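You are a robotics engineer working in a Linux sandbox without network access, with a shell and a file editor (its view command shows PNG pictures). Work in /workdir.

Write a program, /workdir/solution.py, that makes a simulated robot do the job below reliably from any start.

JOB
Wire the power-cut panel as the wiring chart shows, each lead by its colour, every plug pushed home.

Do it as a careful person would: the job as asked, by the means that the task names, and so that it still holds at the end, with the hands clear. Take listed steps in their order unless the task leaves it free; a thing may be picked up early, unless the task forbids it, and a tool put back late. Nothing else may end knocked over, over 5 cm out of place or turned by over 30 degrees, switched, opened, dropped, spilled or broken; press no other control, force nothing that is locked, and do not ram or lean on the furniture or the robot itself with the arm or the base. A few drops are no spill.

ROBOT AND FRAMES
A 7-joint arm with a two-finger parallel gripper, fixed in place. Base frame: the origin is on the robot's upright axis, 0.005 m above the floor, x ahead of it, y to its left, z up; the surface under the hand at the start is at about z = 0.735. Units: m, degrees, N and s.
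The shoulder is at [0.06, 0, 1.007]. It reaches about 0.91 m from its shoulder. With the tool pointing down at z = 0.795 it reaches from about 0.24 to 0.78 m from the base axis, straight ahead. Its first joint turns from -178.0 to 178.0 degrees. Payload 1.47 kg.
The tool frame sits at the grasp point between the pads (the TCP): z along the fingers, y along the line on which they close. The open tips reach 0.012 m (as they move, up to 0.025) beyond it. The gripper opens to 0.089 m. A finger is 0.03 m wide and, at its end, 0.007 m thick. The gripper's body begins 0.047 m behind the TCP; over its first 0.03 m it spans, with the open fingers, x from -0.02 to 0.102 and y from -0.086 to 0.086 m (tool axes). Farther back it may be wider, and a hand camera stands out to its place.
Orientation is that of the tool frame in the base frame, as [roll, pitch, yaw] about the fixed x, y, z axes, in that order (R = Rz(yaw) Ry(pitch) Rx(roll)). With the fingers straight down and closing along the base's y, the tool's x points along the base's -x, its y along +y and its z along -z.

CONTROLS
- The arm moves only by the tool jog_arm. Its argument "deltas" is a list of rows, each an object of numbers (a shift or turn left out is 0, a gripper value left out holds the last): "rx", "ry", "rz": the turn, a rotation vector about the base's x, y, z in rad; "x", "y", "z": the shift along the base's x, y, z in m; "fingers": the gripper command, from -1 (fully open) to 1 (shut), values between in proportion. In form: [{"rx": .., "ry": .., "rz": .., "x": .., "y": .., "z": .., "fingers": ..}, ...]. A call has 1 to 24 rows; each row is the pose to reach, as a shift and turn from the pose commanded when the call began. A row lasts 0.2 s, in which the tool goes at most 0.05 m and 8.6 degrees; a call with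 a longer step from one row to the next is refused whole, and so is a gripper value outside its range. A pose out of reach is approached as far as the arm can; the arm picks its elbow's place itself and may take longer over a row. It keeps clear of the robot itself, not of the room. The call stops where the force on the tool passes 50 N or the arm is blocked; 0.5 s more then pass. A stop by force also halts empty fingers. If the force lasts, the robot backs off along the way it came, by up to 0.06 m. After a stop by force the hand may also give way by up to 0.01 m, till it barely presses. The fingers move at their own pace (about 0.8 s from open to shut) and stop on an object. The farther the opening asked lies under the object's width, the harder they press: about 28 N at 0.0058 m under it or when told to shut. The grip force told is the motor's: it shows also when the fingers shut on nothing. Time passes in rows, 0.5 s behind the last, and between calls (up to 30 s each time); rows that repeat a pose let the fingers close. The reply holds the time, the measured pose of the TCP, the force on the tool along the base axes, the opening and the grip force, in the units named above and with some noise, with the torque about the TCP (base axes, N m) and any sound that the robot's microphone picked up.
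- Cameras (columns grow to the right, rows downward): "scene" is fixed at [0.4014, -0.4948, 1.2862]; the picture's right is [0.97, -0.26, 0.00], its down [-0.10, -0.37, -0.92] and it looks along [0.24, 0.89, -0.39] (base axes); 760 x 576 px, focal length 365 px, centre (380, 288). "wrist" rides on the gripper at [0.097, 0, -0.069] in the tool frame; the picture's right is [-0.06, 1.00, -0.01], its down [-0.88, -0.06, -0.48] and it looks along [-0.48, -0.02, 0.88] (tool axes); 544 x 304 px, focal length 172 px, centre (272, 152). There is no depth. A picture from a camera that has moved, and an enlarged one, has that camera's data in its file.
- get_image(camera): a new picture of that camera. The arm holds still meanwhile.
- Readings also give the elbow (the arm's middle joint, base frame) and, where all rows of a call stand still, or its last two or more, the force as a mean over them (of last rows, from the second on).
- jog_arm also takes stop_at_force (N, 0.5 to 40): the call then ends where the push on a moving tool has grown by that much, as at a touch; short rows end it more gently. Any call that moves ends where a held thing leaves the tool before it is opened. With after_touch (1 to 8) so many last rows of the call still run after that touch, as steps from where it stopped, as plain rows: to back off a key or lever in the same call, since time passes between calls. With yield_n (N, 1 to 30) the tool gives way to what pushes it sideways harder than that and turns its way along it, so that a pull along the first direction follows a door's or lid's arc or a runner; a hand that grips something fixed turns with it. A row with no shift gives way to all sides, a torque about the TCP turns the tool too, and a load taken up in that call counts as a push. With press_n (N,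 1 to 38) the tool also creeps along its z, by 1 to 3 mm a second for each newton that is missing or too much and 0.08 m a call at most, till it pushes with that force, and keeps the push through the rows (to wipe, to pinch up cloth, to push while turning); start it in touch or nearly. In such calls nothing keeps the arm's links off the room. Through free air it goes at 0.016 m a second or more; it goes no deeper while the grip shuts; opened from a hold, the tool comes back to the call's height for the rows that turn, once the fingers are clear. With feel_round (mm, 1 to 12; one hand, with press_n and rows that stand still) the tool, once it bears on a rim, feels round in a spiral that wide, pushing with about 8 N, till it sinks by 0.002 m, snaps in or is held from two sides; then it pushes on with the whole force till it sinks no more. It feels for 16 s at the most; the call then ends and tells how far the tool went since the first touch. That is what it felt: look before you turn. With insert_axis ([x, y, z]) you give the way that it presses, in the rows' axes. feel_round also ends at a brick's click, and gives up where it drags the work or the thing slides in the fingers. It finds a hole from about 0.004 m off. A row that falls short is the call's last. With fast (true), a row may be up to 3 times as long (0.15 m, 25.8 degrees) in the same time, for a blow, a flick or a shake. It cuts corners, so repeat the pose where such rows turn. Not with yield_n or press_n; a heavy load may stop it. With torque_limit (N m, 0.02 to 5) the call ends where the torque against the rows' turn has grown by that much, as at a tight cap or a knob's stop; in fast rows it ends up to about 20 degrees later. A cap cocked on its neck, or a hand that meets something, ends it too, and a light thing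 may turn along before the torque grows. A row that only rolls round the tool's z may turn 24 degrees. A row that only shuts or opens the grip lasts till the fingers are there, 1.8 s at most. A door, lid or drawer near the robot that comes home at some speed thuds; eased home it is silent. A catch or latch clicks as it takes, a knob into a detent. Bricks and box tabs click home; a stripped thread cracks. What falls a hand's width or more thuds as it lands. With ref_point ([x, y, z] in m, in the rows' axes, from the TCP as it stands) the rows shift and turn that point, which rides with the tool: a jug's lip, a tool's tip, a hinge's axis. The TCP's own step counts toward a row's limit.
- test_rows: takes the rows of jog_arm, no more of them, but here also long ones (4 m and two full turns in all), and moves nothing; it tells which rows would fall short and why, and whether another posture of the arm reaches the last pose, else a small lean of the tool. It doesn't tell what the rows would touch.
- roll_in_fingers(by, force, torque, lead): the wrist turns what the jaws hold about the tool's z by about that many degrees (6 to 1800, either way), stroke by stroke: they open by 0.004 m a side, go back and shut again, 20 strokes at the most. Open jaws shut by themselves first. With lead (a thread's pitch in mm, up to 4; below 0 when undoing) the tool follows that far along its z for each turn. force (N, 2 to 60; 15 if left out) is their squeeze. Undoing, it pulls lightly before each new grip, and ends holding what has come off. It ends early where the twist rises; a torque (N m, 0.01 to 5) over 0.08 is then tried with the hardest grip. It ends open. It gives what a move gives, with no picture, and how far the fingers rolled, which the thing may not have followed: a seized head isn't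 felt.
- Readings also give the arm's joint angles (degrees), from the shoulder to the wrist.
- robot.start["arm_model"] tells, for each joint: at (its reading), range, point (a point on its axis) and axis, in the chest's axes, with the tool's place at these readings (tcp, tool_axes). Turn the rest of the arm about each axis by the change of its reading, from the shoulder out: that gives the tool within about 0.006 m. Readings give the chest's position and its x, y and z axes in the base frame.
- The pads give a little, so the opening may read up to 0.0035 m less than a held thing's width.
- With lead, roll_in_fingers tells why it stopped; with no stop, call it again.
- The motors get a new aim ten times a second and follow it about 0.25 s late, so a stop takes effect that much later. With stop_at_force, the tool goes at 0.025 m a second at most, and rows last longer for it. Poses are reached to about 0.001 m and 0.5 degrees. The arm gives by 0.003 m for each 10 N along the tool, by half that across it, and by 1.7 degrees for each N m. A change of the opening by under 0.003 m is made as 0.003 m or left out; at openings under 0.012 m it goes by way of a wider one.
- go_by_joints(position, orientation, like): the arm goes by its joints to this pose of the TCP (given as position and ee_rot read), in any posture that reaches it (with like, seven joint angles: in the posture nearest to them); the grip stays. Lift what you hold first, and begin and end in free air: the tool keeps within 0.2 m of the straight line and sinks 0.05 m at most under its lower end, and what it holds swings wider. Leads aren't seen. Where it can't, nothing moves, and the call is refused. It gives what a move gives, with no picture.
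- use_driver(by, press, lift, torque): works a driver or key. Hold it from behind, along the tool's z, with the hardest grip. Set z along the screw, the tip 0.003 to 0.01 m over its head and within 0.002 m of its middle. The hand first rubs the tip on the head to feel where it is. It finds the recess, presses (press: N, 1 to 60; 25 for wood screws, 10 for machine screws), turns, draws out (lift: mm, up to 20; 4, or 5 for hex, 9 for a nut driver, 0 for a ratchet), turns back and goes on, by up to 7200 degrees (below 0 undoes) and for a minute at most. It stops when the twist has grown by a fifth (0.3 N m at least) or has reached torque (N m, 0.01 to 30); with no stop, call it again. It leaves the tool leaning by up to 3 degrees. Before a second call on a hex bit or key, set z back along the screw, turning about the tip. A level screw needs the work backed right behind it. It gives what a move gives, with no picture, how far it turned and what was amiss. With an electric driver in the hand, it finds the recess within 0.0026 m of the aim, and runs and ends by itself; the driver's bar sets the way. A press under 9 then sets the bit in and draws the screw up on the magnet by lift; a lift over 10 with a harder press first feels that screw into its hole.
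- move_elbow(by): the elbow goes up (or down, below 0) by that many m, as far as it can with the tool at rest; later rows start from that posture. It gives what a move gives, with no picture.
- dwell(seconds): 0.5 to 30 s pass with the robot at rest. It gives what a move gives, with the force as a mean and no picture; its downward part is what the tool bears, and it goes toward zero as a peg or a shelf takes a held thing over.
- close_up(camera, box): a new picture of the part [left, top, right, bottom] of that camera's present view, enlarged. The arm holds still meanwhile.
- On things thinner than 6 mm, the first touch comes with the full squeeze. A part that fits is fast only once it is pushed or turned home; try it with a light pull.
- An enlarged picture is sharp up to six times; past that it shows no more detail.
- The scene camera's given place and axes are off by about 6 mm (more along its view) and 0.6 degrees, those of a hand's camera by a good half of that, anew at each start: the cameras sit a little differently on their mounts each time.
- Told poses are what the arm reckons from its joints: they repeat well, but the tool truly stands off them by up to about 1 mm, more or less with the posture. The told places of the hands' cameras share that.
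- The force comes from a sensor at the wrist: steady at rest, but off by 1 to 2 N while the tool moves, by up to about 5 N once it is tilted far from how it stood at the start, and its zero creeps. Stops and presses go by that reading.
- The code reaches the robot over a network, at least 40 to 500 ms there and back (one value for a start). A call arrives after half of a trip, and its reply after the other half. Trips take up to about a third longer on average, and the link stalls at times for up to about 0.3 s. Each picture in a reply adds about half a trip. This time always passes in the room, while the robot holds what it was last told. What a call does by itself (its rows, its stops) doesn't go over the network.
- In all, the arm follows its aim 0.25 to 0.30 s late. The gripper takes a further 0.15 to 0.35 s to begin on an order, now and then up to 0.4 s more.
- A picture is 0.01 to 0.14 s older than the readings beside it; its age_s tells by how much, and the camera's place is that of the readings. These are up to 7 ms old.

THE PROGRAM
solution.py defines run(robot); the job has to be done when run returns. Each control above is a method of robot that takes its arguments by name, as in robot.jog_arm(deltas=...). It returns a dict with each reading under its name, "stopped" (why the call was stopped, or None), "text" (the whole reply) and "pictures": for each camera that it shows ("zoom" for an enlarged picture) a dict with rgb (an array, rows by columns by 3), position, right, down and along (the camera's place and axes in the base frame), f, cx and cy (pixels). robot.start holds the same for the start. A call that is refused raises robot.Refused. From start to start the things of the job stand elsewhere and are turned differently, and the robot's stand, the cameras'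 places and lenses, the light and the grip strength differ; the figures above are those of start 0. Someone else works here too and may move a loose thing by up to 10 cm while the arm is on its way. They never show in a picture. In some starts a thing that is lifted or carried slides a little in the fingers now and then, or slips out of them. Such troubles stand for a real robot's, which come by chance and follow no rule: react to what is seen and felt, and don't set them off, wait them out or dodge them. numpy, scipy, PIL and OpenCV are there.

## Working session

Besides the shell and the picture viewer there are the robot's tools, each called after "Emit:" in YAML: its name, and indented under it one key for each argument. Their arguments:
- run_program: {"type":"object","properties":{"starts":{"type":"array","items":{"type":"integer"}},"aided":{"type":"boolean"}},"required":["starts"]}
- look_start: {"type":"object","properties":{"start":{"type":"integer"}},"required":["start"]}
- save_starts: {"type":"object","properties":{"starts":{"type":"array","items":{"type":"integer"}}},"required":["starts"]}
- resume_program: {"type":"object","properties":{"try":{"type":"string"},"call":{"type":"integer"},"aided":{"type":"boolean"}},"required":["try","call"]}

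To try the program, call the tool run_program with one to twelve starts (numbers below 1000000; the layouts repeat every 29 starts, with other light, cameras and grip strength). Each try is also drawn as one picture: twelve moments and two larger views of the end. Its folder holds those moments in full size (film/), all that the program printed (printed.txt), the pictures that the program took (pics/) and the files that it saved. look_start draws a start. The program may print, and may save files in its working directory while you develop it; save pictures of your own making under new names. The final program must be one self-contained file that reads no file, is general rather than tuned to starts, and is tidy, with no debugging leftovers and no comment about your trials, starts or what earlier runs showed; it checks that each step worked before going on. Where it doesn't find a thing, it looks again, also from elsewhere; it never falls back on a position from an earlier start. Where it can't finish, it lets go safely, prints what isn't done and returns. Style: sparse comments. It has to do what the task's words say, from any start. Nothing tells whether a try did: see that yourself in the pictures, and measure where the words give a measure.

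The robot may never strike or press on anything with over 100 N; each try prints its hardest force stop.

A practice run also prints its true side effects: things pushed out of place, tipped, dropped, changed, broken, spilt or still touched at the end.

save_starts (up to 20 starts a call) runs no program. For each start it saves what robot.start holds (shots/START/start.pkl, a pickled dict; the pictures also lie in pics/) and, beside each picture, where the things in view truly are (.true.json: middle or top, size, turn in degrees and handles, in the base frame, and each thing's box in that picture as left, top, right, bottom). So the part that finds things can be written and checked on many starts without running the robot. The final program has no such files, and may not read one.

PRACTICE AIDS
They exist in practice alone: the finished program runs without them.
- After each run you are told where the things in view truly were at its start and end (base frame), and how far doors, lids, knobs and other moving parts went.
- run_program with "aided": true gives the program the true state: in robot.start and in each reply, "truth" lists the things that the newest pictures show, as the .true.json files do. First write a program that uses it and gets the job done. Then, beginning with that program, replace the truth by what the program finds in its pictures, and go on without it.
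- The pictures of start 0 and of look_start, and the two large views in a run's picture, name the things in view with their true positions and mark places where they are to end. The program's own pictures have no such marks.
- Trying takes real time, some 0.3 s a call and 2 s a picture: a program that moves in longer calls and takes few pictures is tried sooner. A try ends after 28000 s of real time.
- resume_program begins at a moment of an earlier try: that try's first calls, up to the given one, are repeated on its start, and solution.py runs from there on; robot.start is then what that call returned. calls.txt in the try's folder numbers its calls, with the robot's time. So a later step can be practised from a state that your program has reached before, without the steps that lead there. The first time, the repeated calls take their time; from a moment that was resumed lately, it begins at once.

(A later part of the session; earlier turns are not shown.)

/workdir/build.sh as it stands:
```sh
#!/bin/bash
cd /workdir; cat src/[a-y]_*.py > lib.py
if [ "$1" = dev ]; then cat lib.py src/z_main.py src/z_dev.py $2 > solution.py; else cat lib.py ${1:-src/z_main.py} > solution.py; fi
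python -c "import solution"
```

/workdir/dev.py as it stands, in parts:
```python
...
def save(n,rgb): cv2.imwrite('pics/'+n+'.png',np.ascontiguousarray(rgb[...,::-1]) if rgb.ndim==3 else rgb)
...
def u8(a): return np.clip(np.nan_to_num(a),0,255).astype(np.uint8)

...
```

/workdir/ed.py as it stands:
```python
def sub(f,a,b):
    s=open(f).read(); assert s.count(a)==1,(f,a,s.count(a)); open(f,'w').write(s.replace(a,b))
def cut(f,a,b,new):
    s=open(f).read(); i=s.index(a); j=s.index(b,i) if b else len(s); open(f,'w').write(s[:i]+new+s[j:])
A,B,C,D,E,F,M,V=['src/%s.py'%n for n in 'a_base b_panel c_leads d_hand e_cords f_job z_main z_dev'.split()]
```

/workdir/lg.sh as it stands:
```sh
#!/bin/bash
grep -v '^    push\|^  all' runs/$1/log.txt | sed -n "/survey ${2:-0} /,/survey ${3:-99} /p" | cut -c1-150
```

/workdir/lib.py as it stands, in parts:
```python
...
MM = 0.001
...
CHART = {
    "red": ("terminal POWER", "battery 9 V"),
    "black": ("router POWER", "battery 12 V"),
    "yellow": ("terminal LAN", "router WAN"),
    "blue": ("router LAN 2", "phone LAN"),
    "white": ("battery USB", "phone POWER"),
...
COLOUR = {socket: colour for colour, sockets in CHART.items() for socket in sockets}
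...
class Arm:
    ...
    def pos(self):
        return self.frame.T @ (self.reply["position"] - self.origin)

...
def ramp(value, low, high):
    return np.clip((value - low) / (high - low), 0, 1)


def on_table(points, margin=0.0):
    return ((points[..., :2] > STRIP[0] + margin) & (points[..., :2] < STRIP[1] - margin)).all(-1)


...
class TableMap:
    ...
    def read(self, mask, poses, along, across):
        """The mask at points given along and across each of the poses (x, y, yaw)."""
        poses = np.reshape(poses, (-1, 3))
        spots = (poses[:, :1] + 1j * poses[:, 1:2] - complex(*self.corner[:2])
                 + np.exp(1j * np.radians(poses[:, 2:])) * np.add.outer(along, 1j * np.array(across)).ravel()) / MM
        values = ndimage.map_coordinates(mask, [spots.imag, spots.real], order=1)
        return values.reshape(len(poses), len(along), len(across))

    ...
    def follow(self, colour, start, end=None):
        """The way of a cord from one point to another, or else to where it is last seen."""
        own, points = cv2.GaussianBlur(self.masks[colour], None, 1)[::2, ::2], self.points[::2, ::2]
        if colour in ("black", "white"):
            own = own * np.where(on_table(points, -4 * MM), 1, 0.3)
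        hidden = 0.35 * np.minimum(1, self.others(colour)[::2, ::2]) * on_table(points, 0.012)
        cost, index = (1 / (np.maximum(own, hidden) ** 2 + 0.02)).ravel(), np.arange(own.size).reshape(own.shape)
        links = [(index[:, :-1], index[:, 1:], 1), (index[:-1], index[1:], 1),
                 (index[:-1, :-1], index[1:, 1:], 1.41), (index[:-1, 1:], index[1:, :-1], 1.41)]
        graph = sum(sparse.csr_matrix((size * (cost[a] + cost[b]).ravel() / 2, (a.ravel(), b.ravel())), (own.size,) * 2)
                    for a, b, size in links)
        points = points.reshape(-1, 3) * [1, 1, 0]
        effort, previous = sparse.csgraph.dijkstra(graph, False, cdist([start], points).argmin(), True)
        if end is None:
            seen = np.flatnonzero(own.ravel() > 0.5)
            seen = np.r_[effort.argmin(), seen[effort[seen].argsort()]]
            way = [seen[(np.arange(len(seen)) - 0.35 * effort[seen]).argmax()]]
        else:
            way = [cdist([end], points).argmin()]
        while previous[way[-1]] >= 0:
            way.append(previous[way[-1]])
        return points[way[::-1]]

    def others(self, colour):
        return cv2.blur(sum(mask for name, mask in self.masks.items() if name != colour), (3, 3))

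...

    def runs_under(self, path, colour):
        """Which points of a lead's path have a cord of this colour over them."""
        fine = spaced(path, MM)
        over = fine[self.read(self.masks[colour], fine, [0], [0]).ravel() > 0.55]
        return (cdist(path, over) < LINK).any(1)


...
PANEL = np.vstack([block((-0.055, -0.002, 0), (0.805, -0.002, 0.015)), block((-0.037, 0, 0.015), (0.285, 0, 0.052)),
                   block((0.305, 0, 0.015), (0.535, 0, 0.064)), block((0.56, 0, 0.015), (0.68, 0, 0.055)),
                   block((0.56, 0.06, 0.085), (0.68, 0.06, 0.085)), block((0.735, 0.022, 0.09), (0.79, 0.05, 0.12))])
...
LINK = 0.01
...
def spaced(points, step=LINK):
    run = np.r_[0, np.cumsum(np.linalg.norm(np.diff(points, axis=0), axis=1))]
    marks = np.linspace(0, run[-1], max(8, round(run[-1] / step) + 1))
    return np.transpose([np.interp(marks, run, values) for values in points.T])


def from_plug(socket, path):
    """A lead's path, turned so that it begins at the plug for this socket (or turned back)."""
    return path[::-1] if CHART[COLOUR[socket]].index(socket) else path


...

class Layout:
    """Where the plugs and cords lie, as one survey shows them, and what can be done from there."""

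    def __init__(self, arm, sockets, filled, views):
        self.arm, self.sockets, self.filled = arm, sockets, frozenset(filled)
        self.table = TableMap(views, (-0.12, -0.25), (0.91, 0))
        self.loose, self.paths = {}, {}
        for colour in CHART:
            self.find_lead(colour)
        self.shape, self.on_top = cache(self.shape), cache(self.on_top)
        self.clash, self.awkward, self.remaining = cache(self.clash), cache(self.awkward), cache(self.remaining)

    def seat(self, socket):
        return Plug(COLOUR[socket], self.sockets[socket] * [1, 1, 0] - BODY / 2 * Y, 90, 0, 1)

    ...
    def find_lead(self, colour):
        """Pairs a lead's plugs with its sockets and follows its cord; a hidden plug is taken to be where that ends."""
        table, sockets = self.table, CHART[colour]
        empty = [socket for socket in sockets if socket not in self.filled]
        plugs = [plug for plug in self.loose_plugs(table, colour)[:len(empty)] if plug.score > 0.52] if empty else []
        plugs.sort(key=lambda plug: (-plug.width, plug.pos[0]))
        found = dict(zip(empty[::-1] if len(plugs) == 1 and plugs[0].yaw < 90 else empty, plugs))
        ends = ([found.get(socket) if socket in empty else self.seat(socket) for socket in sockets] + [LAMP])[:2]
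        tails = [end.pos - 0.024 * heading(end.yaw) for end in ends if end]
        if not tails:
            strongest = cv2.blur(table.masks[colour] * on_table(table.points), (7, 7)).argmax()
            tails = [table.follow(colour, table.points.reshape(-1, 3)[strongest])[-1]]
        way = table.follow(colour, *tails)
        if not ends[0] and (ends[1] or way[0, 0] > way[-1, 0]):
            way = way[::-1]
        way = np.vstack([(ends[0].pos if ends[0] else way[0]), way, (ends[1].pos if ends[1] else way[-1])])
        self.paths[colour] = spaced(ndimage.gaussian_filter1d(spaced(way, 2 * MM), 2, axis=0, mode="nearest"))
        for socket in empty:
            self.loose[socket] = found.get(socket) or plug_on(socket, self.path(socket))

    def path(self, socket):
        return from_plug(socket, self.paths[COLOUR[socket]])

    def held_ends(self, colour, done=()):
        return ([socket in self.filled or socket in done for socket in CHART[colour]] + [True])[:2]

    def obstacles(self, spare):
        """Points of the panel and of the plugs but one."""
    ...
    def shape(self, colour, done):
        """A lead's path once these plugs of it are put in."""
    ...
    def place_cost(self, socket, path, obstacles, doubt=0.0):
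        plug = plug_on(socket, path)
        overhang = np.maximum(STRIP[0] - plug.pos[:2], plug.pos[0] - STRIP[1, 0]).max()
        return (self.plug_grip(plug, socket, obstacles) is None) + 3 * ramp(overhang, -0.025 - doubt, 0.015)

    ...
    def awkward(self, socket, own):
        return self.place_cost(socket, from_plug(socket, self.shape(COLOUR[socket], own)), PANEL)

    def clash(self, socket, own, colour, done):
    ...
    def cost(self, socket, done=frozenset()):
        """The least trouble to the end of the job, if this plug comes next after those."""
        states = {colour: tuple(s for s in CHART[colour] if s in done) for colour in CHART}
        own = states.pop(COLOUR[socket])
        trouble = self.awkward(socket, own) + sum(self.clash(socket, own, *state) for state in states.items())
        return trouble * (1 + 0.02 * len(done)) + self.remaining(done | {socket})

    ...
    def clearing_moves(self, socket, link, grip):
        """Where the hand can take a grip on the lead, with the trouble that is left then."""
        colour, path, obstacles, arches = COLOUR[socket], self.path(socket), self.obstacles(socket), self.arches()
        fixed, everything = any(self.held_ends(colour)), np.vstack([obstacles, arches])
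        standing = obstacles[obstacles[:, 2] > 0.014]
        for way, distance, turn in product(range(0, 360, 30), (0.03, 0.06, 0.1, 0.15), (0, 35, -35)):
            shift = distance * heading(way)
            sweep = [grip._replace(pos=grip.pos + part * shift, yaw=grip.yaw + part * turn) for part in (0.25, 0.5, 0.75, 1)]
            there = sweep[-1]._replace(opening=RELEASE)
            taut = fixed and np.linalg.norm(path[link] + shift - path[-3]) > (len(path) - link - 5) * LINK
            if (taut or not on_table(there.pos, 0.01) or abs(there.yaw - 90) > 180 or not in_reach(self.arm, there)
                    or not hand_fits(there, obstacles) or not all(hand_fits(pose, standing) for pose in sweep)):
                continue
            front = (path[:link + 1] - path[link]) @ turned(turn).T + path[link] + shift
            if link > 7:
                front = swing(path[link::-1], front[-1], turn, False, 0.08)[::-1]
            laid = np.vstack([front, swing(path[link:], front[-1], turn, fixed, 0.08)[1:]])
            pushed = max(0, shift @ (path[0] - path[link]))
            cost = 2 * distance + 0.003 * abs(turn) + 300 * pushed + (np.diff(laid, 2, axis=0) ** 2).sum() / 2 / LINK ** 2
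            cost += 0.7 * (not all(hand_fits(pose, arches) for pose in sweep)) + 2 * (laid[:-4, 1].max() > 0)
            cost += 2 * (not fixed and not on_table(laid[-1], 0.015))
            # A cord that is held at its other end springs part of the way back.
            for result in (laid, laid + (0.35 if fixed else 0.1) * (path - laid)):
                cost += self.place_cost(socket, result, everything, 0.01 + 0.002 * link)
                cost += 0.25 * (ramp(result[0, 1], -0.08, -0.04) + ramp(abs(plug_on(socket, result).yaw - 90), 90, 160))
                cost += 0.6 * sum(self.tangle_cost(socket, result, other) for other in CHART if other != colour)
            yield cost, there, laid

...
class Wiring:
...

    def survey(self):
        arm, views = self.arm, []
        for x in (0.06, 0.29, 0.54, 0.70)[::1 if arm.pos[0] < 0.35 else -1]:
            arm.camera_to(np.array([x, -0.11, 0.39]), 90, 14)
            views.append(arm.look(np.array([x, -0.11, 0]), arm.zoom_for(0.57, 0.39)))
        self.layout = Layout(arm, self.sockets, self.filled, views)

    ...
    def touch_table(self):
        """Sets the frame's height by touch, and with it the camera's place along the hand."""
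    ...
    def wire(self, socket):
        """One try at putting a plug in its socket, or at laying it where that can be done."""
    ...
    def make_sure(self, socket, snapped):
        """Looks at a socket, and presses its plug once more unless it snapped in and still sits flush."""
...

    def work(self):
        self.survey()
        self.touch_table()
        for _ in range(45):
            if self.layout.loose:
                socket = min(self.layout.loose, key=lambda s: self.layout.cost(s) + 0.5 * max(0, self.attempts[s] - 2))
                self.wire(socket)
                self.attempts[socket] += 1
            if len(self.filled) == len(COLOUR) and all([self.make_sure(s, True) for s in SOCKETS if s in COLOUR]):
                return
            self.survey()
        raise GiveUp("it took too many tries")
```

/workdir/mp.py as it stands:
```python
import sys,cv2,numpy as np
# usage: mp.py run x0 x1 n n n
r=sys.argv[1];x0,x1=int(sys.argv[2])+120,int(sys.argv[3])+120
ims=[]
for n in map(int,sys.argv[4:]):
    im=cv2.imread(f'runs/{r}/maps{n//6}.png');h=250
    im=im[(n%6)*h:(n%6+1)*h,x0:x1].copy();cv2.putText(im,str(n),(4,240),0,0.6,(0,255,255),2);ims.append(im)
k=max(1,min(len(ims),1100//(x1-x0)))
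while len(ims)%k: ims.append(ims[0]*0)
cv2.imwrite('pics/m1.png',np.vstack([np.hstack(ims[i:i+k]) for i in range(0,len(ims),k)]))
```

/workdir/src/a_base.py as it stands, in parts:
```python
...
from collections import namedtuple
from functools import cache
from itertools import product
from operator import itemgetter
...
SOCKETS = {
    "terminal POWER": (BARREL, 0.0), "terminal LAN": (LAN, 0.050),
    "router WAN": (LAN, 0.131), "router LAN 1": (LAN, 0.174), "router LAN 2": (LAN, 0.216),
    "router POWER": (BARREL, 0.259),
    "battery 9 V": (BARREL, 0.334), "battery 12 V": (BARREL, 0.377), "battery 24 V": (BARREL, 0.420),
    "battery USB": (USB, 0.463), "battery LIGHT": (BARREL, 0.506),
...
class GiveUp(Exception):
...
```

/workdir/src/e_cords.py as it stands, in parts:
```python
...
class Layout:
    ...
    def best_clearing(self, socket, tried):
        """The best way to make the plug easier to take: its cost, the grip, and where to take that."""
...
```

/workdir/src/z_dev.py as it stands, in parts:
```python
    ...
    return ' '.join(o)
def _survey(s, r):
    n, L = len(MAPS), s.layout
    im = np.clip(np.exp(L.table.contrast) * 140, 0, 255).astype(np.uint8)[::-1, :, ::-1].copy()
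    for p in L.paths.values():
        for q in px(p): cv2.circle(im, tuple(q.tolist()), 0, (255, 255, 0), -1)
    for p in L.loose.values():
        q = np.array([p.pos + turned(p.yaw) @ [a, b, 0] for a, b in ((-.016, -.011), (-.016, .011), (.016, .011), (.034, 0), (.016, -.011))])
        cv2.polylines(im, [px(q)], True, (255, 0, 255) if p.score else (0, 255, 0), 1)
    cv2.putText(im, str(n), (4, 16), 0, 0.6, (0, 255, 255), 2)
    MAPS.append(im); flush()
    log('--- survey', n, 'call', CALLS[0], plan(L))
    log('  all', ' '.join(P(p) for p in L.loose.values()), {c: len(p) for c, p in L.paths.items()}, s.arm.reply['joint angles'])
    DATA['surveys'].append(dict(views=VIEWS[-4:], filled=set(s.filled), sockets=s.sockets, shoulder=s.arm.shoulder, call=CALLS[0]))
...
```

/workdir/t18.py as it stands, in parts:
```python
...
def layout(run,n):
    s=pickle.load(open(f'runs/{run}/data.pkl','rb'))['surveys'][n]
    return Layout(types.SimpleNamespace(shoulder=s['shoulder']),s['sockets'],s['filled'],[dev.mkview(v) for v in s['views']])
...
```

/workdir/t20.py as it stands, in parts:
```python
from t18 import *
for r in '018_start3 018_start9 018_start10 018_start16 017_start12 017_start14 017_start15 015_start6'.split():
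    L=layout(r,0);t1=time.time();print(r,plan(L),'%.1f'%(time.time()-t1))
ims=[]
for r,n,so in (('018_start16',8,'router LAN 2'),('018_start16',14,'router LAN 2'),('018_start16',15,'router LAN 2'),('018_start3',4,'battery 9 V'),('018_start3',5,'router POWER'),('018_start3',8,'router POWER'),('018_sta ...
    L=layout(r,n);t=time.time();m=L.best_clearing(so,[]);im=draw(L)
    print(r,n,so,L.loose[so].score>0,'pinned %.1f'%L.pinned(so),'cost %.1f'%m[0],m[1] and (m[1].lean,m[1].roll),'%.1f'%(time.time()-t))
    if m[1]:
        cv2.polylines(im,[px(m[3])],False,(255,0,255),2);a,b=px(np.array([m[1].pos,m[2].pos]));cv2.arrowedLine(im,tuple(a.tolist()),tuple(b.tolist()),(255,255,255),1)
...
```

View /workdir/pics/m1.png

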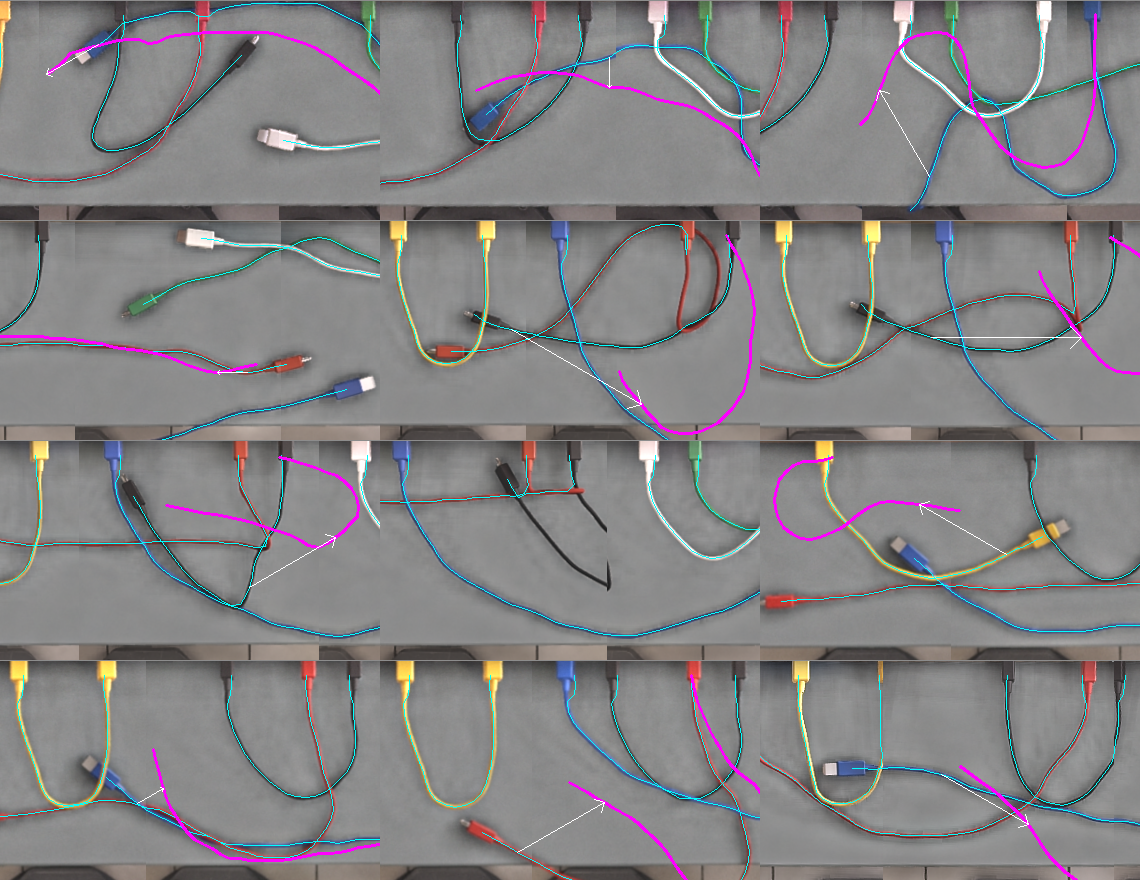

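```bash
cd /workdir && python - <<'E'
from ed import *
sub(C,'    def runs_under(','''    def crowded(self, plug):
        """Whether another cord lies where the fingers come down."""
        beside = np.outer([-1, 1], plug.width / 2 + np.arange(0, 12) * MM).ravel()
        return self.read(self.others(plug.colour), [*plug.pos[:2], plug.yaw], np.arange(-19, 13) * MM, beside).max() > 0.5

    def runs_under(''')
sub(E,"        way = table.follow(colour, *tails)\n","""        way = table.follow(colour, *tails)
        if len(tails) == 2 and len(spaced(way)) < 15:
            farthest = table.follow(colour, tails[0])
            way = np.vstack([farthest, table.follow(colour, farthest[-1], tails[1])])
""")
sub(E,"            cost += 2 * (not fixed and not on_table(laid[-1], 0.015))\n","""            cost += 2 * (not fixed and not on_table(laid[-1], 0.015))
            cost += sum(cdist(np.linspace(path[link], front[-1], 16)[2:], other).min() < LINK for other in held)
""")
sub(E,"        standing = obstacles[obstacles[:, 2] > 0.014]\n","""        standing = obstacles[obstacles[:, 2] > 0.014]
        held = [self.paths[other] for other in CHART if other != colour and any(self.held_ends(other))]
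""")
sub(E,"        return self.place_cost(socket, from_plug(socket, self.shape(COLOUR[socket], own)), PANEL)\n","""        path = from_plug(socket, self.shape(COLOUR[socket], own))
        doubling_back = (self.sockets[socket][0] - path[0, 0]) * np.sign(path[-1, 0] - path[0, 0])
        return self.place_cost(socket, path, PANEL) + ramp(doubling_back, 0.12, 0.35)
""")
E
./build.sh dev; python t20.py; python -m pyflakes lib.py 2>&1 | head
```

```text
018_start3 greL whiR:1.4 yelL yelR:1.3 whiL blaR bluL:0.3 redR:0.9 redL blaL:1.4 bluR 0.1
018_start9 yelR:0.3 blaL:2.4 bluL yelL:0.4 blaR redL:1.3 redR:0.3 whiR:1.6 bluR:0.3 greL whiL 0.1
018_start10 whiR:0.5 yelL yelR blaR blaL:1.3 redL redR:0.3 greL whiL:0.8 bluL:1.4 bluR 0.1
018_start16 redR:0.5 greL:0.3 blaL:0.4 yelL yelR:3.3 redL:0.5 whiL whiR:0.5 bluR:0.3 bluL:0.5 blaR 0.1
017_start12 blaL:0.4 yelL yelR:3.2 bluL:0.5 redL:0.4 redR:0.3 blaR:1.1 whiL greL:2.4 whiR:1.0 bluR 0.1
017_start14 yelL redL yelR:1.0 blaR:1.1 redR whiR:1.1 greL whiL bluR:1.1 bluL:1.8 blaL:1.4 0.1
017_start15 yelL yelR:0.5 blaR:1.0 redR:0.8 whiR greL:1.1 whiL redL blaL:1.4 bluL:1.1 bluR:0.4 0.1
015_start6 blaR redR:1.0 yelL blaL yelR:1.4 redL:1.3 whiR greL whiL:0.4 bluL:2.2 bluR 0.1
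018_start16 8 router LAN 2 True pinned 0.0 cost 4.1 (0, 0) 1.6
018_start16 14 router LAN 2 True pinned 0.0 cost 2.7 (0, 0) 2.1
018_start16 15 router LAN 2 False pinned 0.0 cost 1.4 (0, 0) 2.1
018_start3 4 battery 9 V True pinned 0.0 cost 0.4 (0, 0) 2.3
018_start3 5 router POWER False pinned 1.0 cost 4.5 (0, 0) 0.9
018_start3 8 router POWER False pinned 1.0 cost 4.4 (0, 0) 1.0
018_start3 15 router POWER True pinned 0.0 cost 2.5 (0, 0) 1.7
018_start3 16 router POWER True pinned 0.0 cost inf None 0.0
018_start10 4 router WAN True pinned 0.0 cost 1.3 (0, 0) 0.7
018_start10 10 router LAN 2 True pinned 0.0 cost 1.9 (0, 0) 2.4
018_start10 12 terminal POWER True pinned 0.0 cost 0.8 (0, 0) 1.1
015_start9 16 router LAN 2 True pinned 1.0 cost 1.7 (0, 0) 1.7
python3.13: No module named pyflakes
```

```bash
cd /workdir && python - <<'E'
from t18 import *
L=layout('018_start3',16);print(len(L.paths['black']),(L.paths['black'][::3,:2]*1000).round().tolist())
E
```

```text
22 [[315.0, -40.0], [318.0, -49.0], [314.0, -20.0], [327.0, -10.0], [336.0, -38.0], [356.0, -52.0], [382.0, -45.0], [377.0, -16.0]]
```

```bash
cd /workdir && sed -i 's/len(spaced(way)) < 15/len(spaced(way)) < 19/' src/e_cords.py && ./build.sh dev && python - <<'E'
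from t18 import *
L=layout('018_start3',16);print(len(L.paths['black']),(L.paths['black'][::3,:2]*1000).round().tolist(), L.best_clearing('router POWER',[])[0])
dev.save('m1',np.vstack([dev.u8(L.table.masks['black'][::-1]*255)[:,:700],dev.u8(L.table.masks['white'][::-1]*255)[:,200:900]]))
E
```

```text
22 [[315.0, -40.0], [318.0, -49.0], [314.0, -20.0], [327.0, -10.0], [336.0, -38.0], [356.0, -52.0], [382.0, -45.0], [377.0, -16.0]] inf
```

View /workdir/pics/m1.png

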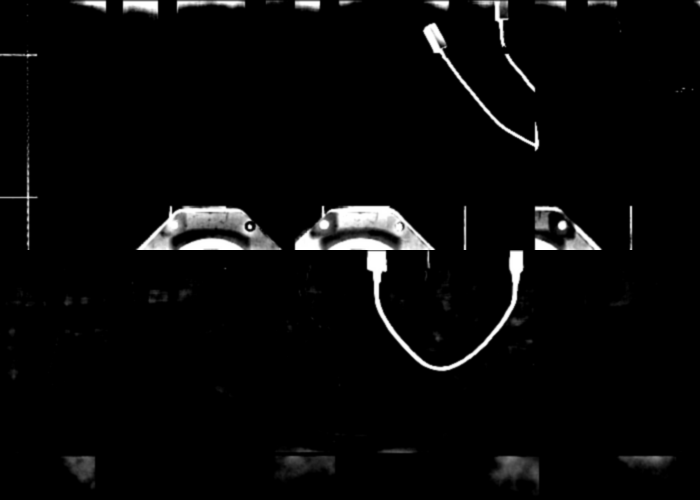

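```bash
cd /workdir && python - <<'E'
from ed import *
sub(C,"np.where(on_table(points, -4 * MM), 1, 0.3)","np.where(on_table(points, -4 * MM) & (points[..., 1] < -0.015), 1, 0.3)")
E
./build.sh dev && python - <<'E'
from t18 import *
L=layout('018_start3',16);print(len(L.paths['black']),(L.paths['black'][::3,:2]*1000).round().tolist(), L.best_clearing('router POWER',[])[0])
for r,n in (('018_start10',0),('018_start10',1),('015_start6',0),('018_start3',5)):
    L=layout(r,n);print(len(L.paths['black']),L.loose['router POWER'])
E
```

```text
22 [[315.0, -40.0], [334.0, -55.0], [363.0, -52.0], [389.0, -60.0], [408.0, -83.0], [397.0, -70.0], [383.0, -44.0], [377.0, -16.0]] 6.496893791766089
33 Plug(colour='black', pos=array([ 0.102 , -0.0098,  0.    ]), yaw=np.float64(163.5), width=0.012, score=np.float64(0.6868419691063062))
34 Plug(colour='black', pos=array([ 0.0936, -0.016 ,  0.    ]), yaw=np.float64(175.7841432668323), width=0.012, score=0)
33 Plug(colour='black', pos=array([ 0.0448, -0.0135,  0.    ]), yaw=np.float64(171.0), width=0.012, score=np.float64(0.5414584027865412))
34 Plug(colour='black', pos=array([ 0.1231, -0.0951,  0.    ]), yaw=np.float64(150.83432504285227), width=0.012, score=0)
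```

```bash
cd /workdir && python - <<'E'
from ed import *
cut(E,"        if len(tails) == 2 and len(spaced","        if not ends[0] and (ends[1]","")
sub(F,"    def survey(self):\n","    def survey(self, offset=0.0):\n")
sub(F,"for x in (0.06, 0.29, 0.54, 0.70)[::","for x in (0.06 + offset, 0.29 + offset, 0.54 + offset, 0.70)[::")
cut(F,"    def work(self):",None,'''    def work(self):
        self.survey()
        self.touch_table()
        for _ in range(40):
            offset = 0.0
            if self.layout.loose:
                socket = min(self.layout.loose, key=lambda s: self.layout.cost(s) + 0.5 * max(0, self.attempts[s] - 2))
                grips = len(self.tried[socket])
                self.wire(socket)
                self.attempts[socket] += 1
                if len(self.tried[socket]) == grips:
                    offset = 0.04 * (-1) ** self.attempts[socket]
            if len(self.filled) == len(COLOUR) and all([self.make_sure(s, True) for s in SOCKETS if s in COLOUR]):
                return
            self.survey(offset)
        raise GiveUp("it took too many tries")


''')
sub(V,"def _survey(s, r):","def _survey(s, r, *a):")
E
./build.sh dev
```

```text
(no output)
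```

Emit:
run_program:
  starts: [12,14,15,16,3,6,10,11,13,17]
  aided: true

```text
start 12: the program ran to its end; ended at 888 s after 455 calls; force stops 0; side effects: none; picture: runs/020_start12/film.png
truly, at the start (base frame, m): red lead middle [0.569, 0.078, 0.746]; red plug middle [0.371, 0.249, 0.75], turned 47.0 degrees; red plug middle [0.759, -0.107, 0.75], turned -134.0 degrees; black lead middle [0.463, 0.239, 0.746]; black plug middle [0.367, 0.367, 0.75], turned 30.0 degrees; black plug middle [0.591, 0.146, 0.75], turned -117.0 degrees; yellow lead middle [0.45, 0.227, 0.75]; yellow plug middle [0.35, 0.322, 0.751], turned 45.0 degrees; yellow plug middle [0.527, 0.098, 0.75], turned -153.0 degrees; blue lead middle [0.469, 0.028, 0.746]; blue plug middle [0.305, 0.293, 0.75], turned 17.0 degrees; blue plug middle [0.655, -0.196, 0.75], turned -85.0 degrees; white lead middle [0.716, -0.167, 0.747]; white plug middle [0.633, -0.08, 0.749], turned 32.0 degrees; white plug middle [0.739, -0.284, 0.75], turned 157.0 degrees; green lead middle [0.725, -0.094, 0.749]
truly, at the end (base frame, m): red lead middle [0.4, 0.23, 0.755]; red plug middle [0.38, 0.44, 0.777], turned -54.0 degrees; red plug middle [0.577, 0.171, 0.778], turned -54.0 degrees; black lead middle [0.499, 0.134, 0.763]; black plug middle [0.533, 0.231, 0.777], turned -54.0 degrees; black plug middle [0.603, 0.136, 0.778], turned -54.0 degrees; yellow lead middle [0.371, 0.318, 0.762]; yellow plug middle [0.409, 0.401, 0.777], turned -55.0 degrees; yellow plug middle [0.459, 0.336, 0.778], turned -54.0 degrees; blue lead middle [0.529, 0.026, 0.755]; blue plug middle [0.509, 0.267, 0.778], turned -54.0 degrees; blue plug middle [0.764, -0.082, 0.777], turned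 -54.0 degrees; white lead middle [0.638, -0.024, 0.766]; white plug middle [0.653, 0.067, 0.778], turned -54.0 degrees; white plug middle [0.73, -0.038, 0.778], turned -54.0 degrees; green lead middle [0.713, -0.118, 0.754]
All leads are wired as the chart shows, and every plug is home.
1 2 3 4 5 yelR~ 6 redR~ 7 redR~ 8 9 10 11

start 14: the simulator could not run this start; take another

start 15: the program ran to its end; ended at 1003 s after 490 calls; force stops 0; side effects: none; picture: runs/020_start15/film.png
truly, at the start (base frame, m): red lead middle [0.449, 0.239, 0.744]; red plug middle [0.26, 0.426, 0.748], turned 44.0 degrees; red plug middle [0.607, 0.029, 0.748], turned -157.0 degrees; black lead middle [0.388, 0.358, 0.745]; black plug middle [0.314, 0.487, 0.748], turned 3.0 degrees; black plug middle [0.525, 0.291, 0.748], turned -110.0 degrees; yellow lead middle [0.328, 0.341, 0.747]; yellow plug middle [0.202, 0.42, 0.749], turned 71.0 degrees; yellow plug middle [0.461, 0.266, 0.749], turned -117.0 degrees; blue lead middle [0.497, 0.109, 0.744]; blue plug middle [0.281, 0.344, 0.749], turned 43.0 degrees; blue plug middle [0.712, -0.126, 0.749], turned -138.0 degrees; white lead middle [0.667, 0.084, 0.746]; white plug middle [0.577, 0.166, 0.747], turned 70.0 degrees; white plug middle [0.715, -0.04, 0.748], turned -161.0 degrees; green lead middle [0.728, 0.051, 0.746]
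truly, at the end (base frame, m): red lead middle [0.323, 0.334, 0.755]; red plug middle [0.281, 0.535, 0.776], turned -44.0 degrees; red plug middle [0.518, 0.3, 0.776], turned -45.0 degrees; black lead middle [0.45, 0.25, 0.76]; black plug middle [0.465, 0.353, 0.776], turned -45.0 degrees; black plug middle [0.548, 0.269, 0.776], turned -45.0 degrees; yellow lead middle [0.283, 0.419, 0.762]; yellow plug middle [0.317, 0.501, 0.776], turned -45.0 degrees; yellow plug middle [0.375, 0.444, 0.776], turned -45.0 degrees; blue lead middle [0.498, 0.144, 0.754]; blue plug middle [0.436, 0.384, 0.776], turned -45.0 degrees; blue plug middle [0.742, 0.079, 0.776], turned -46.0 degrees; white lead middle [0.613, 0.111, 0.767]; white plug middle [0.61, 0.209, 0.776], turned -45.0 degrees; white plug middle [0.701, 0.118, 0.776], turned -45.0 degrees; green lead middle [0.702, 0.04, 0.752]
All leads are wired as the chart shows, and every plug is home.
1 2 blaR~ 3 4 redL~ redL~ 5 greL~ 6 7 8 blaL~ 9 10 11

start 16: the simulator could not run this start; take another

start 3: the program ran to its end; ended at 1553 s after 755 calls; force stops 0; side effects: none; picture: runs/020_start3/film.png
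truly, at the start (base frame, m): red lead middle [0.533, 0.129, 0.751]; red plug middle [0.385, 0.351, 0.755], turned 32.0 degrees; red plug middle [0.676, -0.092, 0.755], turned -129.0 degrees; black lead middle [0.487, 0.274, 0.751]; black plug middle [0.396, 0.405, 0.755], turned 22.0 degrees; black plug middle [0.578, 0.152, 0.755], turned -176.0 degrees; yellow lead middle [0.416, 0.318, 0.751]; yellow plug middle [0.328, 0.443, 0.755], turned 35.0 degrees; yellow plug middle [0.504, 0.192, 0.755], turned -144.0 degrees; blue lead middle [0.503, 0.097, 0.751]; blue plug middle [0.317, 0.334, 0.755], turned 50.0 degrees; blue plug middle [0.686, -0.147, 0.755], turned -128.0 degrees; white lead middle [0.786, -0.067, 0.753]; white plug middle [0.725, 0.054, 0.754], turned 29.0 degrees; white plug middle [0.859, -0.181, 0.755], turned -137.0 degrees; green lead middle [0.785, -0.057, 0.753]
truly, at the end (base frame, m): red lead middle [0.493, 0.293, 0.788]; red plug middle [0.406, 0.49, 0.782], turned 130.0 degrees; red plug middle [0.605, 0.223, 0.783], turned -55.0 degrees; black lead middle [0.562, 0.248, 0.82]; black plug middle [0.56, 0.283, 0.784], turned 126.0 degrees; black plug middle [0.629, 0.188, 0.783], turned -56.0 degrees; yellow lead middle [0.396, 0.365, 0.768]; yellow plug middle [0.436, 0.451, 0.783], turned -54.0 degrees; yellow plug middle [0.485, 0.386, 0.783], turned -52.0 degrees; blue lead middle [0.567, 0.067, 0.76]; blue plug middle [0.536, 0.318, 0.783], turned -52.0 degrees; blue plug middle [0.794, -0.028, 0.783], turned -53.0 degrees; white lead middle [0.664, 0.027, 0.771]; white plug middle [0.682, 0.119, 0.782], turned -53.0 degrees; white plug middle [0.759, 0.015, 0.783], turned -53.0 degrees; green lead middle [0.756, -0.056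, 0.758]
All leads are wired as the chart shows, and every plug is home.
1 2 3 4 5 6 redL~ redL~ blaL~ 7 blaL~ blaL~ whiL~ 8 9 blaLt~ blaL~ 10 blaLt~ blaLt~ blaL blaL~ blaL blaLt~ blaL blaLt~ blaL blaLt~ blaL blaLt~ blaL~ 11

start 6: the simulator could not run this start; take another

start 10: the simulator could not run this start; take another

start 11: the program ran to its end; ended at 894 s after 435 calls; force stops 0; side effects: none; picture: runs/020_start11/film.png
truly, at the start (base frame, m): red lead middle [0.285, 0.333, 0.75]; red plug middle [0.054, 0.432, 0.753], turned 31.0 degrees; red plug middle [0.509, 0.202, 0.753], turned -121.0 degrees; black lead middle [0.296, 0.431, 0.75]; black plug middle [0.172, 0.532, 0.753], turned 58.0 degrees; black plug middle [0.416, 0.324, 0.753], turned -119.0 degrees; yellow lead middle [0.154, 0.433, 0.75]; yellow plug middle [0.055, 0.538, 0.754], turned 35.0 degrees; yellow plug middle [0.274, 0.417, 0.754], turned -71.0 degrees; blue lead middle [0.486, 0.195, 0.75]; blue plug middle [0.209, 0.352, 0.754], turned 63.0 degrees; blue plug middle [0.763, 0.038, 0.754], turned -120.0 degrees; white lead middle [0.633, 0.127, 0.752]; white plug middle [0.561, 0.234, 0.752], turned 22.0 degrees; white plug middle [0.748, 0.097, 0.754], turned -77.0 degrees; green lead middle [0.662, 0.229, 0.751]
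truly, at the end (base frame, m): red lead middle [0.21, 0.392, 0.761]; red plug middle [0.119, 0.58, 0.781], turned -31.0 degrees; red plug middle [0.405, 0.406, 0.781], turned -31.0 degrees; black lead middle [0.347, 0.344, 0.767]; black plug middle [0.341, 0.446, 0.782], turned -31.0 degrees; black plug middle [0.442, 0.385, 0.781], turned -31.0 degrees; yellow lead middle [0.169, 0.459, 0.769]; yellow plug middle [0.163, 0.556, 0.781], turned -31.0 degrees; yellow plug middle [0.232, 0.514, 0.781], turned -31.0 degrees; blue lead middle [0.43, 0.248, 0.758]; blue plug middle [0.305, 0.469, 0.781], turned -31.0 degrees; blue plug middle [0.675, 0.247, 0.781], turned -31.0 degrees; white lead middle [0.538, 0.247, 0.771]; white plug middle [0.516, 0.34, 0.781], turned -31.0 degrees; white plug middle [0.626, 0.273, 0.781], turned -31.0 degrees; green lead middle [0.645, 0.198, 0.757]
All leads are wired as the chart shows, and every plug is home.
greL~ 1 2 3 4 5 6 7 8 whiL~ 9 10 11

start 13: the program ran to its end; ended at 1781 s after 794 calls; force stops 0; side effects: none; picture: runs/020_start13/film.png
truly, at the start (base frame, m): red lead middle [0.483, 0.188, 0.751]; red plug middle [0.273, 0.326, 0.754], turned 78.0 degrees; red plug middle [0.585, -0.035, 0.754], turned -174.0 degrees; black lead middle [0.494, 0.244, 0.751]; black plug middle [0.435, 0.389, 0.754], turned 14.0 degrees; black plug middle [0.601, 0.131, 0.754], turned -131.0 degrees; yellow lead middle [0.396, 0.29, 0.753]; yellow plug middle [0.316, 0.419, 0.755], turned 38.0 degrees; yellow plug middle [0.46, 0.151, 0.755], turned -148.0 degrees; blue lead middle [0.575, -0.042, 0.751]; blue plug middle [0.386, 0.2, 0.755], turned 26.0 degrees; blue plug middle [0.735,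 -0.274, 0.755], turned 167.0 degrees; white lead middle [0.747, -0.162, 0.757]; white plug middle [0.657, -0.061, 0.757], turned 42.0 degrees; white plug middle [0.814, -0.259, 0.754], turned -83.0 degrees; green lead middle [0.727, -0.119, 0.752]
truly, at the end (base frame, m): red lead middle [0.404, 0.236, 0.761]; red plug middle [0.402, 0.44, 0.782], turned -56.0 degrees; red plug middle [0.59, 0.164, 0.782], turned -56.0 degrees; black lead middle [0.513, 0.128, 0.766]; black plug middle [0.548, 0.226, 0.782], turned -56.0 degrees; black plug middle [0.613, 0.128, 0.783], turned -56.0 degrees; yellow lead middle [0.382, 0.326, 0.77]; yellow plug middle [0.433, 0.4, 0.782], turned -56.0 degrees; yellow plug middle [0.478, 0.333, 0.782], turned -56.0 degrees; blue lead middle [0.535, 0.033, 0.762]; blue plug middle [0.526, 0.262, 0.782], turned -55.0 degrees; blue plug middle [0.766, -0.095, 0.782], turned -59.0 degrees; white lead middle [0.65, -0.04, 0.772]; white plug middle [0.662, 0.057, 0.782], turned -56.0 degrees; white plug middle [0.734, -0.05, 0.783], turned -56.0 degrees; green lead middle [0.721, -0.127, 0.758]
All leads are wired as the chart shows, and every plug is home.
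1 2 blaR~ blaL~ 3 yelR~ whiLr 4 5 redR~ whiL~ whiLr 6 7 8 whiLr whiLt~ 9 whiL~ whiLr whiLr whiL~ whiLr whiLr whiR~ whiR~ whiR~ whiR~ whiR~ whiR~ 10 11

start 17: the simulator could not run this start; take another
```

```bash
cd /workdir; for k in 14 16 6 10 17; do echo "== $k: $(ls runs/020_start$k | tr '\n' ' ') last pic $(ls runs/020_start$k/pics | grep png | sort -n | tail -1)"; grep -v '^  all' runs/020_start$k/log.txt | tail -9 | cut -c1-130; done
```

```text
== 14: log.txt maps0.png maps1.png pics printed.txt solution.py  last pic 322_wrist.png
  press home 16 N lean 7.7
--- survey 8 call 266 whiR whiL bluR:1.1 blaL:3.5 bluL:2.2
wire whiR white12(711,-31,34;0.87) 
  take [699 -39 30] [34 32 0] True dz -0.6 o 12.0 call 272
      posture jog_arm 274 [-64.8, 38.6, 60.3, 127.7, -38.3, 12.4, -17.4]
    push [ 0.1  3.1 -0. ] [-0.4 -4.2  2.1] -0.03 False 32.0
    push [0.1 4.2 0.1] [-0.4 -7.5  3.7] -0.02 False 31.9
    push [0.2 5.2 0.1] [-0.7 -9.2  2.9] -0.02 False 31.7
    push [ 0.1  5.7 -0.1] [ -0.4 -13.2   4.1] -0.00 False 31.9
== 16: log.txt maps0.png maps1.png pics printed.txt solution.py  last pic 334_wrist.png
    push [ 0.4  5.9 -0.3] [ -2.4 -17.5   6.2] 0.00 False 7.7
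    push [ 0.4  6.6 -0.1] [ -3.  -20.7   6.3] 0.02 False 7.4
    push [ 0.7  9.7 -0.3] [ -1.  -17.2   3.1] 0.04 True 7.9
  press home 21 N lean 8.1
--- survey 8 call 275 bluR blaR bluL:1.6 whiL
wire bluR blue15(819,-112,34;0.88) 
  take [813 -116 28] [34 8 0] True dz -0.0 o 15.2 call 281
    push [ 0.7  3.1 -0.3] [-0.5 -3.2  1. ] -0.02 False 7.7
    push [ 0.4  5.3 -0.2] [-0.8 -3.9  1.5] -0.01 False 7.7
== 6: log.txt maps0.png maps1.png pics printed.txt solution.py  last pic 332_wrist.png
wire greL green12(464,-50,164;0.79) 
  take [470 -51 28] [164 8 0] True dz -0.1 o 12.1 call 279
    push [ 0.2  3.  -0.5] [-0.7 -5.1  1.1] -0.00 False 7.8
    push [ 0.2  3.6 -0. ] [-1.3 -8.1  2.3] 0.01 False 7.6
    push [ 0.1  4.9 -0.5] [ -1.6 -11.3   3.3] 0.03 False 8.0
    push [ 0.2  5.4 -0.5] [ -1.8 -14.5   4.7] 0.06 False 7.8
    push [ 0.   6.1 -0.4] [ -2.8 -18.2   4.8] 0.05 False 7.6
    push [-0.   9.  -0.4] [ -1.4 -16.1   3. ] -0.01 True 8.0
  press home 18 N lean 7.8
== 10: log.txt maps0.png maps1.png pics printed.txt solution.py  last pic 364_zoom.png
--- survey 9 call 287 greL whiL:0.4 bluL:2.2 yelR:1.3 bluR
wire greL green12(454,-43,158;0.83) 
  take [465 -47 29] [158 14 0] True dz 0.3 o 12.0 call 293
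    push [ 1.3  3.  -1.3] [ 1.5 -2.4 -1.3] -0.00 False 13.6
    push [ 1.2  5.1 -1.2] [ 0.3 -4.8 -0.3] -0.01 False 13.5
    push [ 1.1  5.4 -1.7] [ 0.  -8.   0.6] 0.02 False 14.3
    push [ 1.3  7.  -1.3] [ -1.  -11.5   2.8] 0.02 False 13.5
    push [ 1.5 10.4 -1.6] [-0.1 -8.8  1.5] 0.04 True 14.2
  press home 12 N lean 14.3
== 17: log.txt maps0.png maps1.png pics printed.txt solution.py  last pic 375_zoom.png
    push [-0.4  5.4 -0.1] [ 0.3 -3.7 -0.3] 0.00 False 7.9
    push [-0.1  7.1 -0.3] [-0.5 -5.6  1. ] 0.01 False 7.8
    push [-0.2  8.2 -0.4] [-0.1 -9.6  2.8] -0.01 False 8.2
    push [-0.2  8.3 -0.4] [  0.3 -13.    4.7] 0.00 False 8.0
    push [-0.3 11.8 -0.3] [  0.2 -12.3   2.8] 0.03 False 7.8
    push [-0.1 12.8 -0.3] [ -0.1 -14.8   4.3] 0.05 True 7.6
  press home 15 N lean 7.8
--- survey 10 call 325 redL bluR redR:0.4
wire redL red12(25,-151,184;0.82) 
```

```bash
cd /workdir && python - <<'E'
from ed import *
sub(A,"from functools import cache\n","")
cut(E,"        self.shape, self.on_top = cache","\n    def seat","")
sub(E,"        self.loose, self.paths = {}, {}\n","        self.loose, self.paths, self.memory = {}, {}, {}\n")
sub(E,"class Layout:",'''def remembered(method):
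    def recall(self, *args):
        if (method, args) not in self.memory:
            self.memory[method, args] = method(self, *args)
        return self.memory[method, args]
    return recall


class Layout:''')
for n in 'on_top shape awkward clash remaining'.split(): sub(E,"    def %s("%n,"    @remembered\n    def %s("%n)
E
./build.sh dev; python t21.py; ./lg.sh 020_start3 6 19 | grep -v 'press home' | cut -c1-100;  python mp.py 020_start3 -50 500 6 7 8 9 10 11 15 16 17 18
```

```text
169 196 208 210 210 210 210 210 184 212 215 215 215 215 peak 215
--- survey 6 call 222 redL:1.2 blaL:3.5 whiL:1.3 whiR bluR
wire redL red12(95,-134,176;0.71) 
  covered
  clear 3.2 to [271 -84 26] 45 plug [119 -136 0]
  take [245 -69 26] [45 0 0] True dz -0.3 o 3.4 call 228
--- survey 7 call 242 redL:1.2 blaL:3.4 whiL:1.3 whiR bluR
wire redL red12(102,-138,171;0.00) 
  clear 2.8 to [226 -185 30] -22 plug [194 -160 0]
  take [140 -135 30] [13 28 0] True dz 0.2 o 6.1 call 248
--- survey 8 call 262 blaL:3.2 redL:1.9 whiL:1.3 whiR bluR
wire blaL black12(151,-107,155;0.87) pinned 1.0
  covered
  clear 2.9 to [438 -142 26] 177 plug [299 -120 0]
  take [288 -142 26] [177 0 0] True dz 0.1 o 2.7 call 268
--- survey 9 call 282 redL:1.8 whiL:1.3 blaL whiR bluR
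wire redL red12(200,-199,212;0.80) 
  take [205 -196 28] [212 8 0] True dz 0.4 o 12.2 call 288
--- survey 10 call 313 blaL:2.0 whiL:1.3 whiR bluR
wire blaL black12(163,-152,183;0.78) pinned 1.0
  clear 2.3 to [423 -148 26] 170 plug [314 -146 0]
      ! row 16: touch5 [273 -148 25] [-0.5 -0.8 -0.2]
  take [273 -148 26] [170 0 0] True dz -0.2 o 3.0 call 319
--- survey 11 call 333 blaL:3.3 whiL:1.3 whiR bluR:0.5
wire blaL black12(388,-200,259;0.00) 
  clear 1.5 to [416 -110 26] 149 plug [440 -141 0]
  take [386 -162 26] [114 0 0] True dz -0.2 o 2.3 call 339
--- survey 12 call 353 blaL:4.1 whiL:1.3 whiR bluR:0.5
wire whiL white17(540,-21,159;0.91) 
  clear 0.9 to [645 -57 26] 169 plug [567 -38 0]
  take [619 -42 26] [169 0 0] True dz 0.3 o 3.4 call 359
      ! row 5: touch4 [645 -57 29] [-0.7 -1.1  0.5]
--- survey 13 call 373 blaL:4.1 whiL whiR bluR:0.5
wire whiL white17(567,-33,158;0.92) 
  take [575 -38 29] [158 14 0] True dz 0.1 o 16.7 call 379
  held [-2.   0.9 -0.8] (90, 94, 13)
--- survey 14 call 405 blaL:4.1 whiR bluR:0.5
wire whiR white12(666,-110,10;0.83) 
  take [660 -113 28] [8 8 0] True dz 0.3 o 12.2 call 411
--- survey 15 call 434 blaL:4.1 bluR:0.5
wire blaL black12(421,-237,-88;0.57) 
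  clear 2.0 to [413 -98 26] 130 plug [441 -125 0]
      ! row 15: touch5 [413 -198 29] [-0.8 -1.2  1. ]
  take [413 -198 26] [95 0 0] False dz 4.0 o 0.0 call 440
--- survey 16 call 451 blaL:3.2 bluR:0.5
wire blaL black12(393,-202,244;0.00) 
  clear 2.3 to [414 -86 26] 86 plug [385 -143 0]
  take [384 -138 26] [121 0 0] True dz -0.0 o 2.3 call 457
--- survey 17 call 471 blaL bluR:0.5
wire bluR blue15(654,-181,31;0.87) 
  take [648 -185 29] [31 14 0] True dz 0.3 o 14.8 call 477
--- survey 18 call 502 blaL
wire blaL black12(414,-155,-85;0.00) 
  clear 1.2 to [427 -89 26] 138 plug [451 -120 0]
      ! row 16: touch5 [412 -114 29] [-1.4 -1.6  1.2]
  take [412 -115 26] [103 0 0] False dz 4.0 o 0.0 call 508
--- survey 19 call 519 blaL
```

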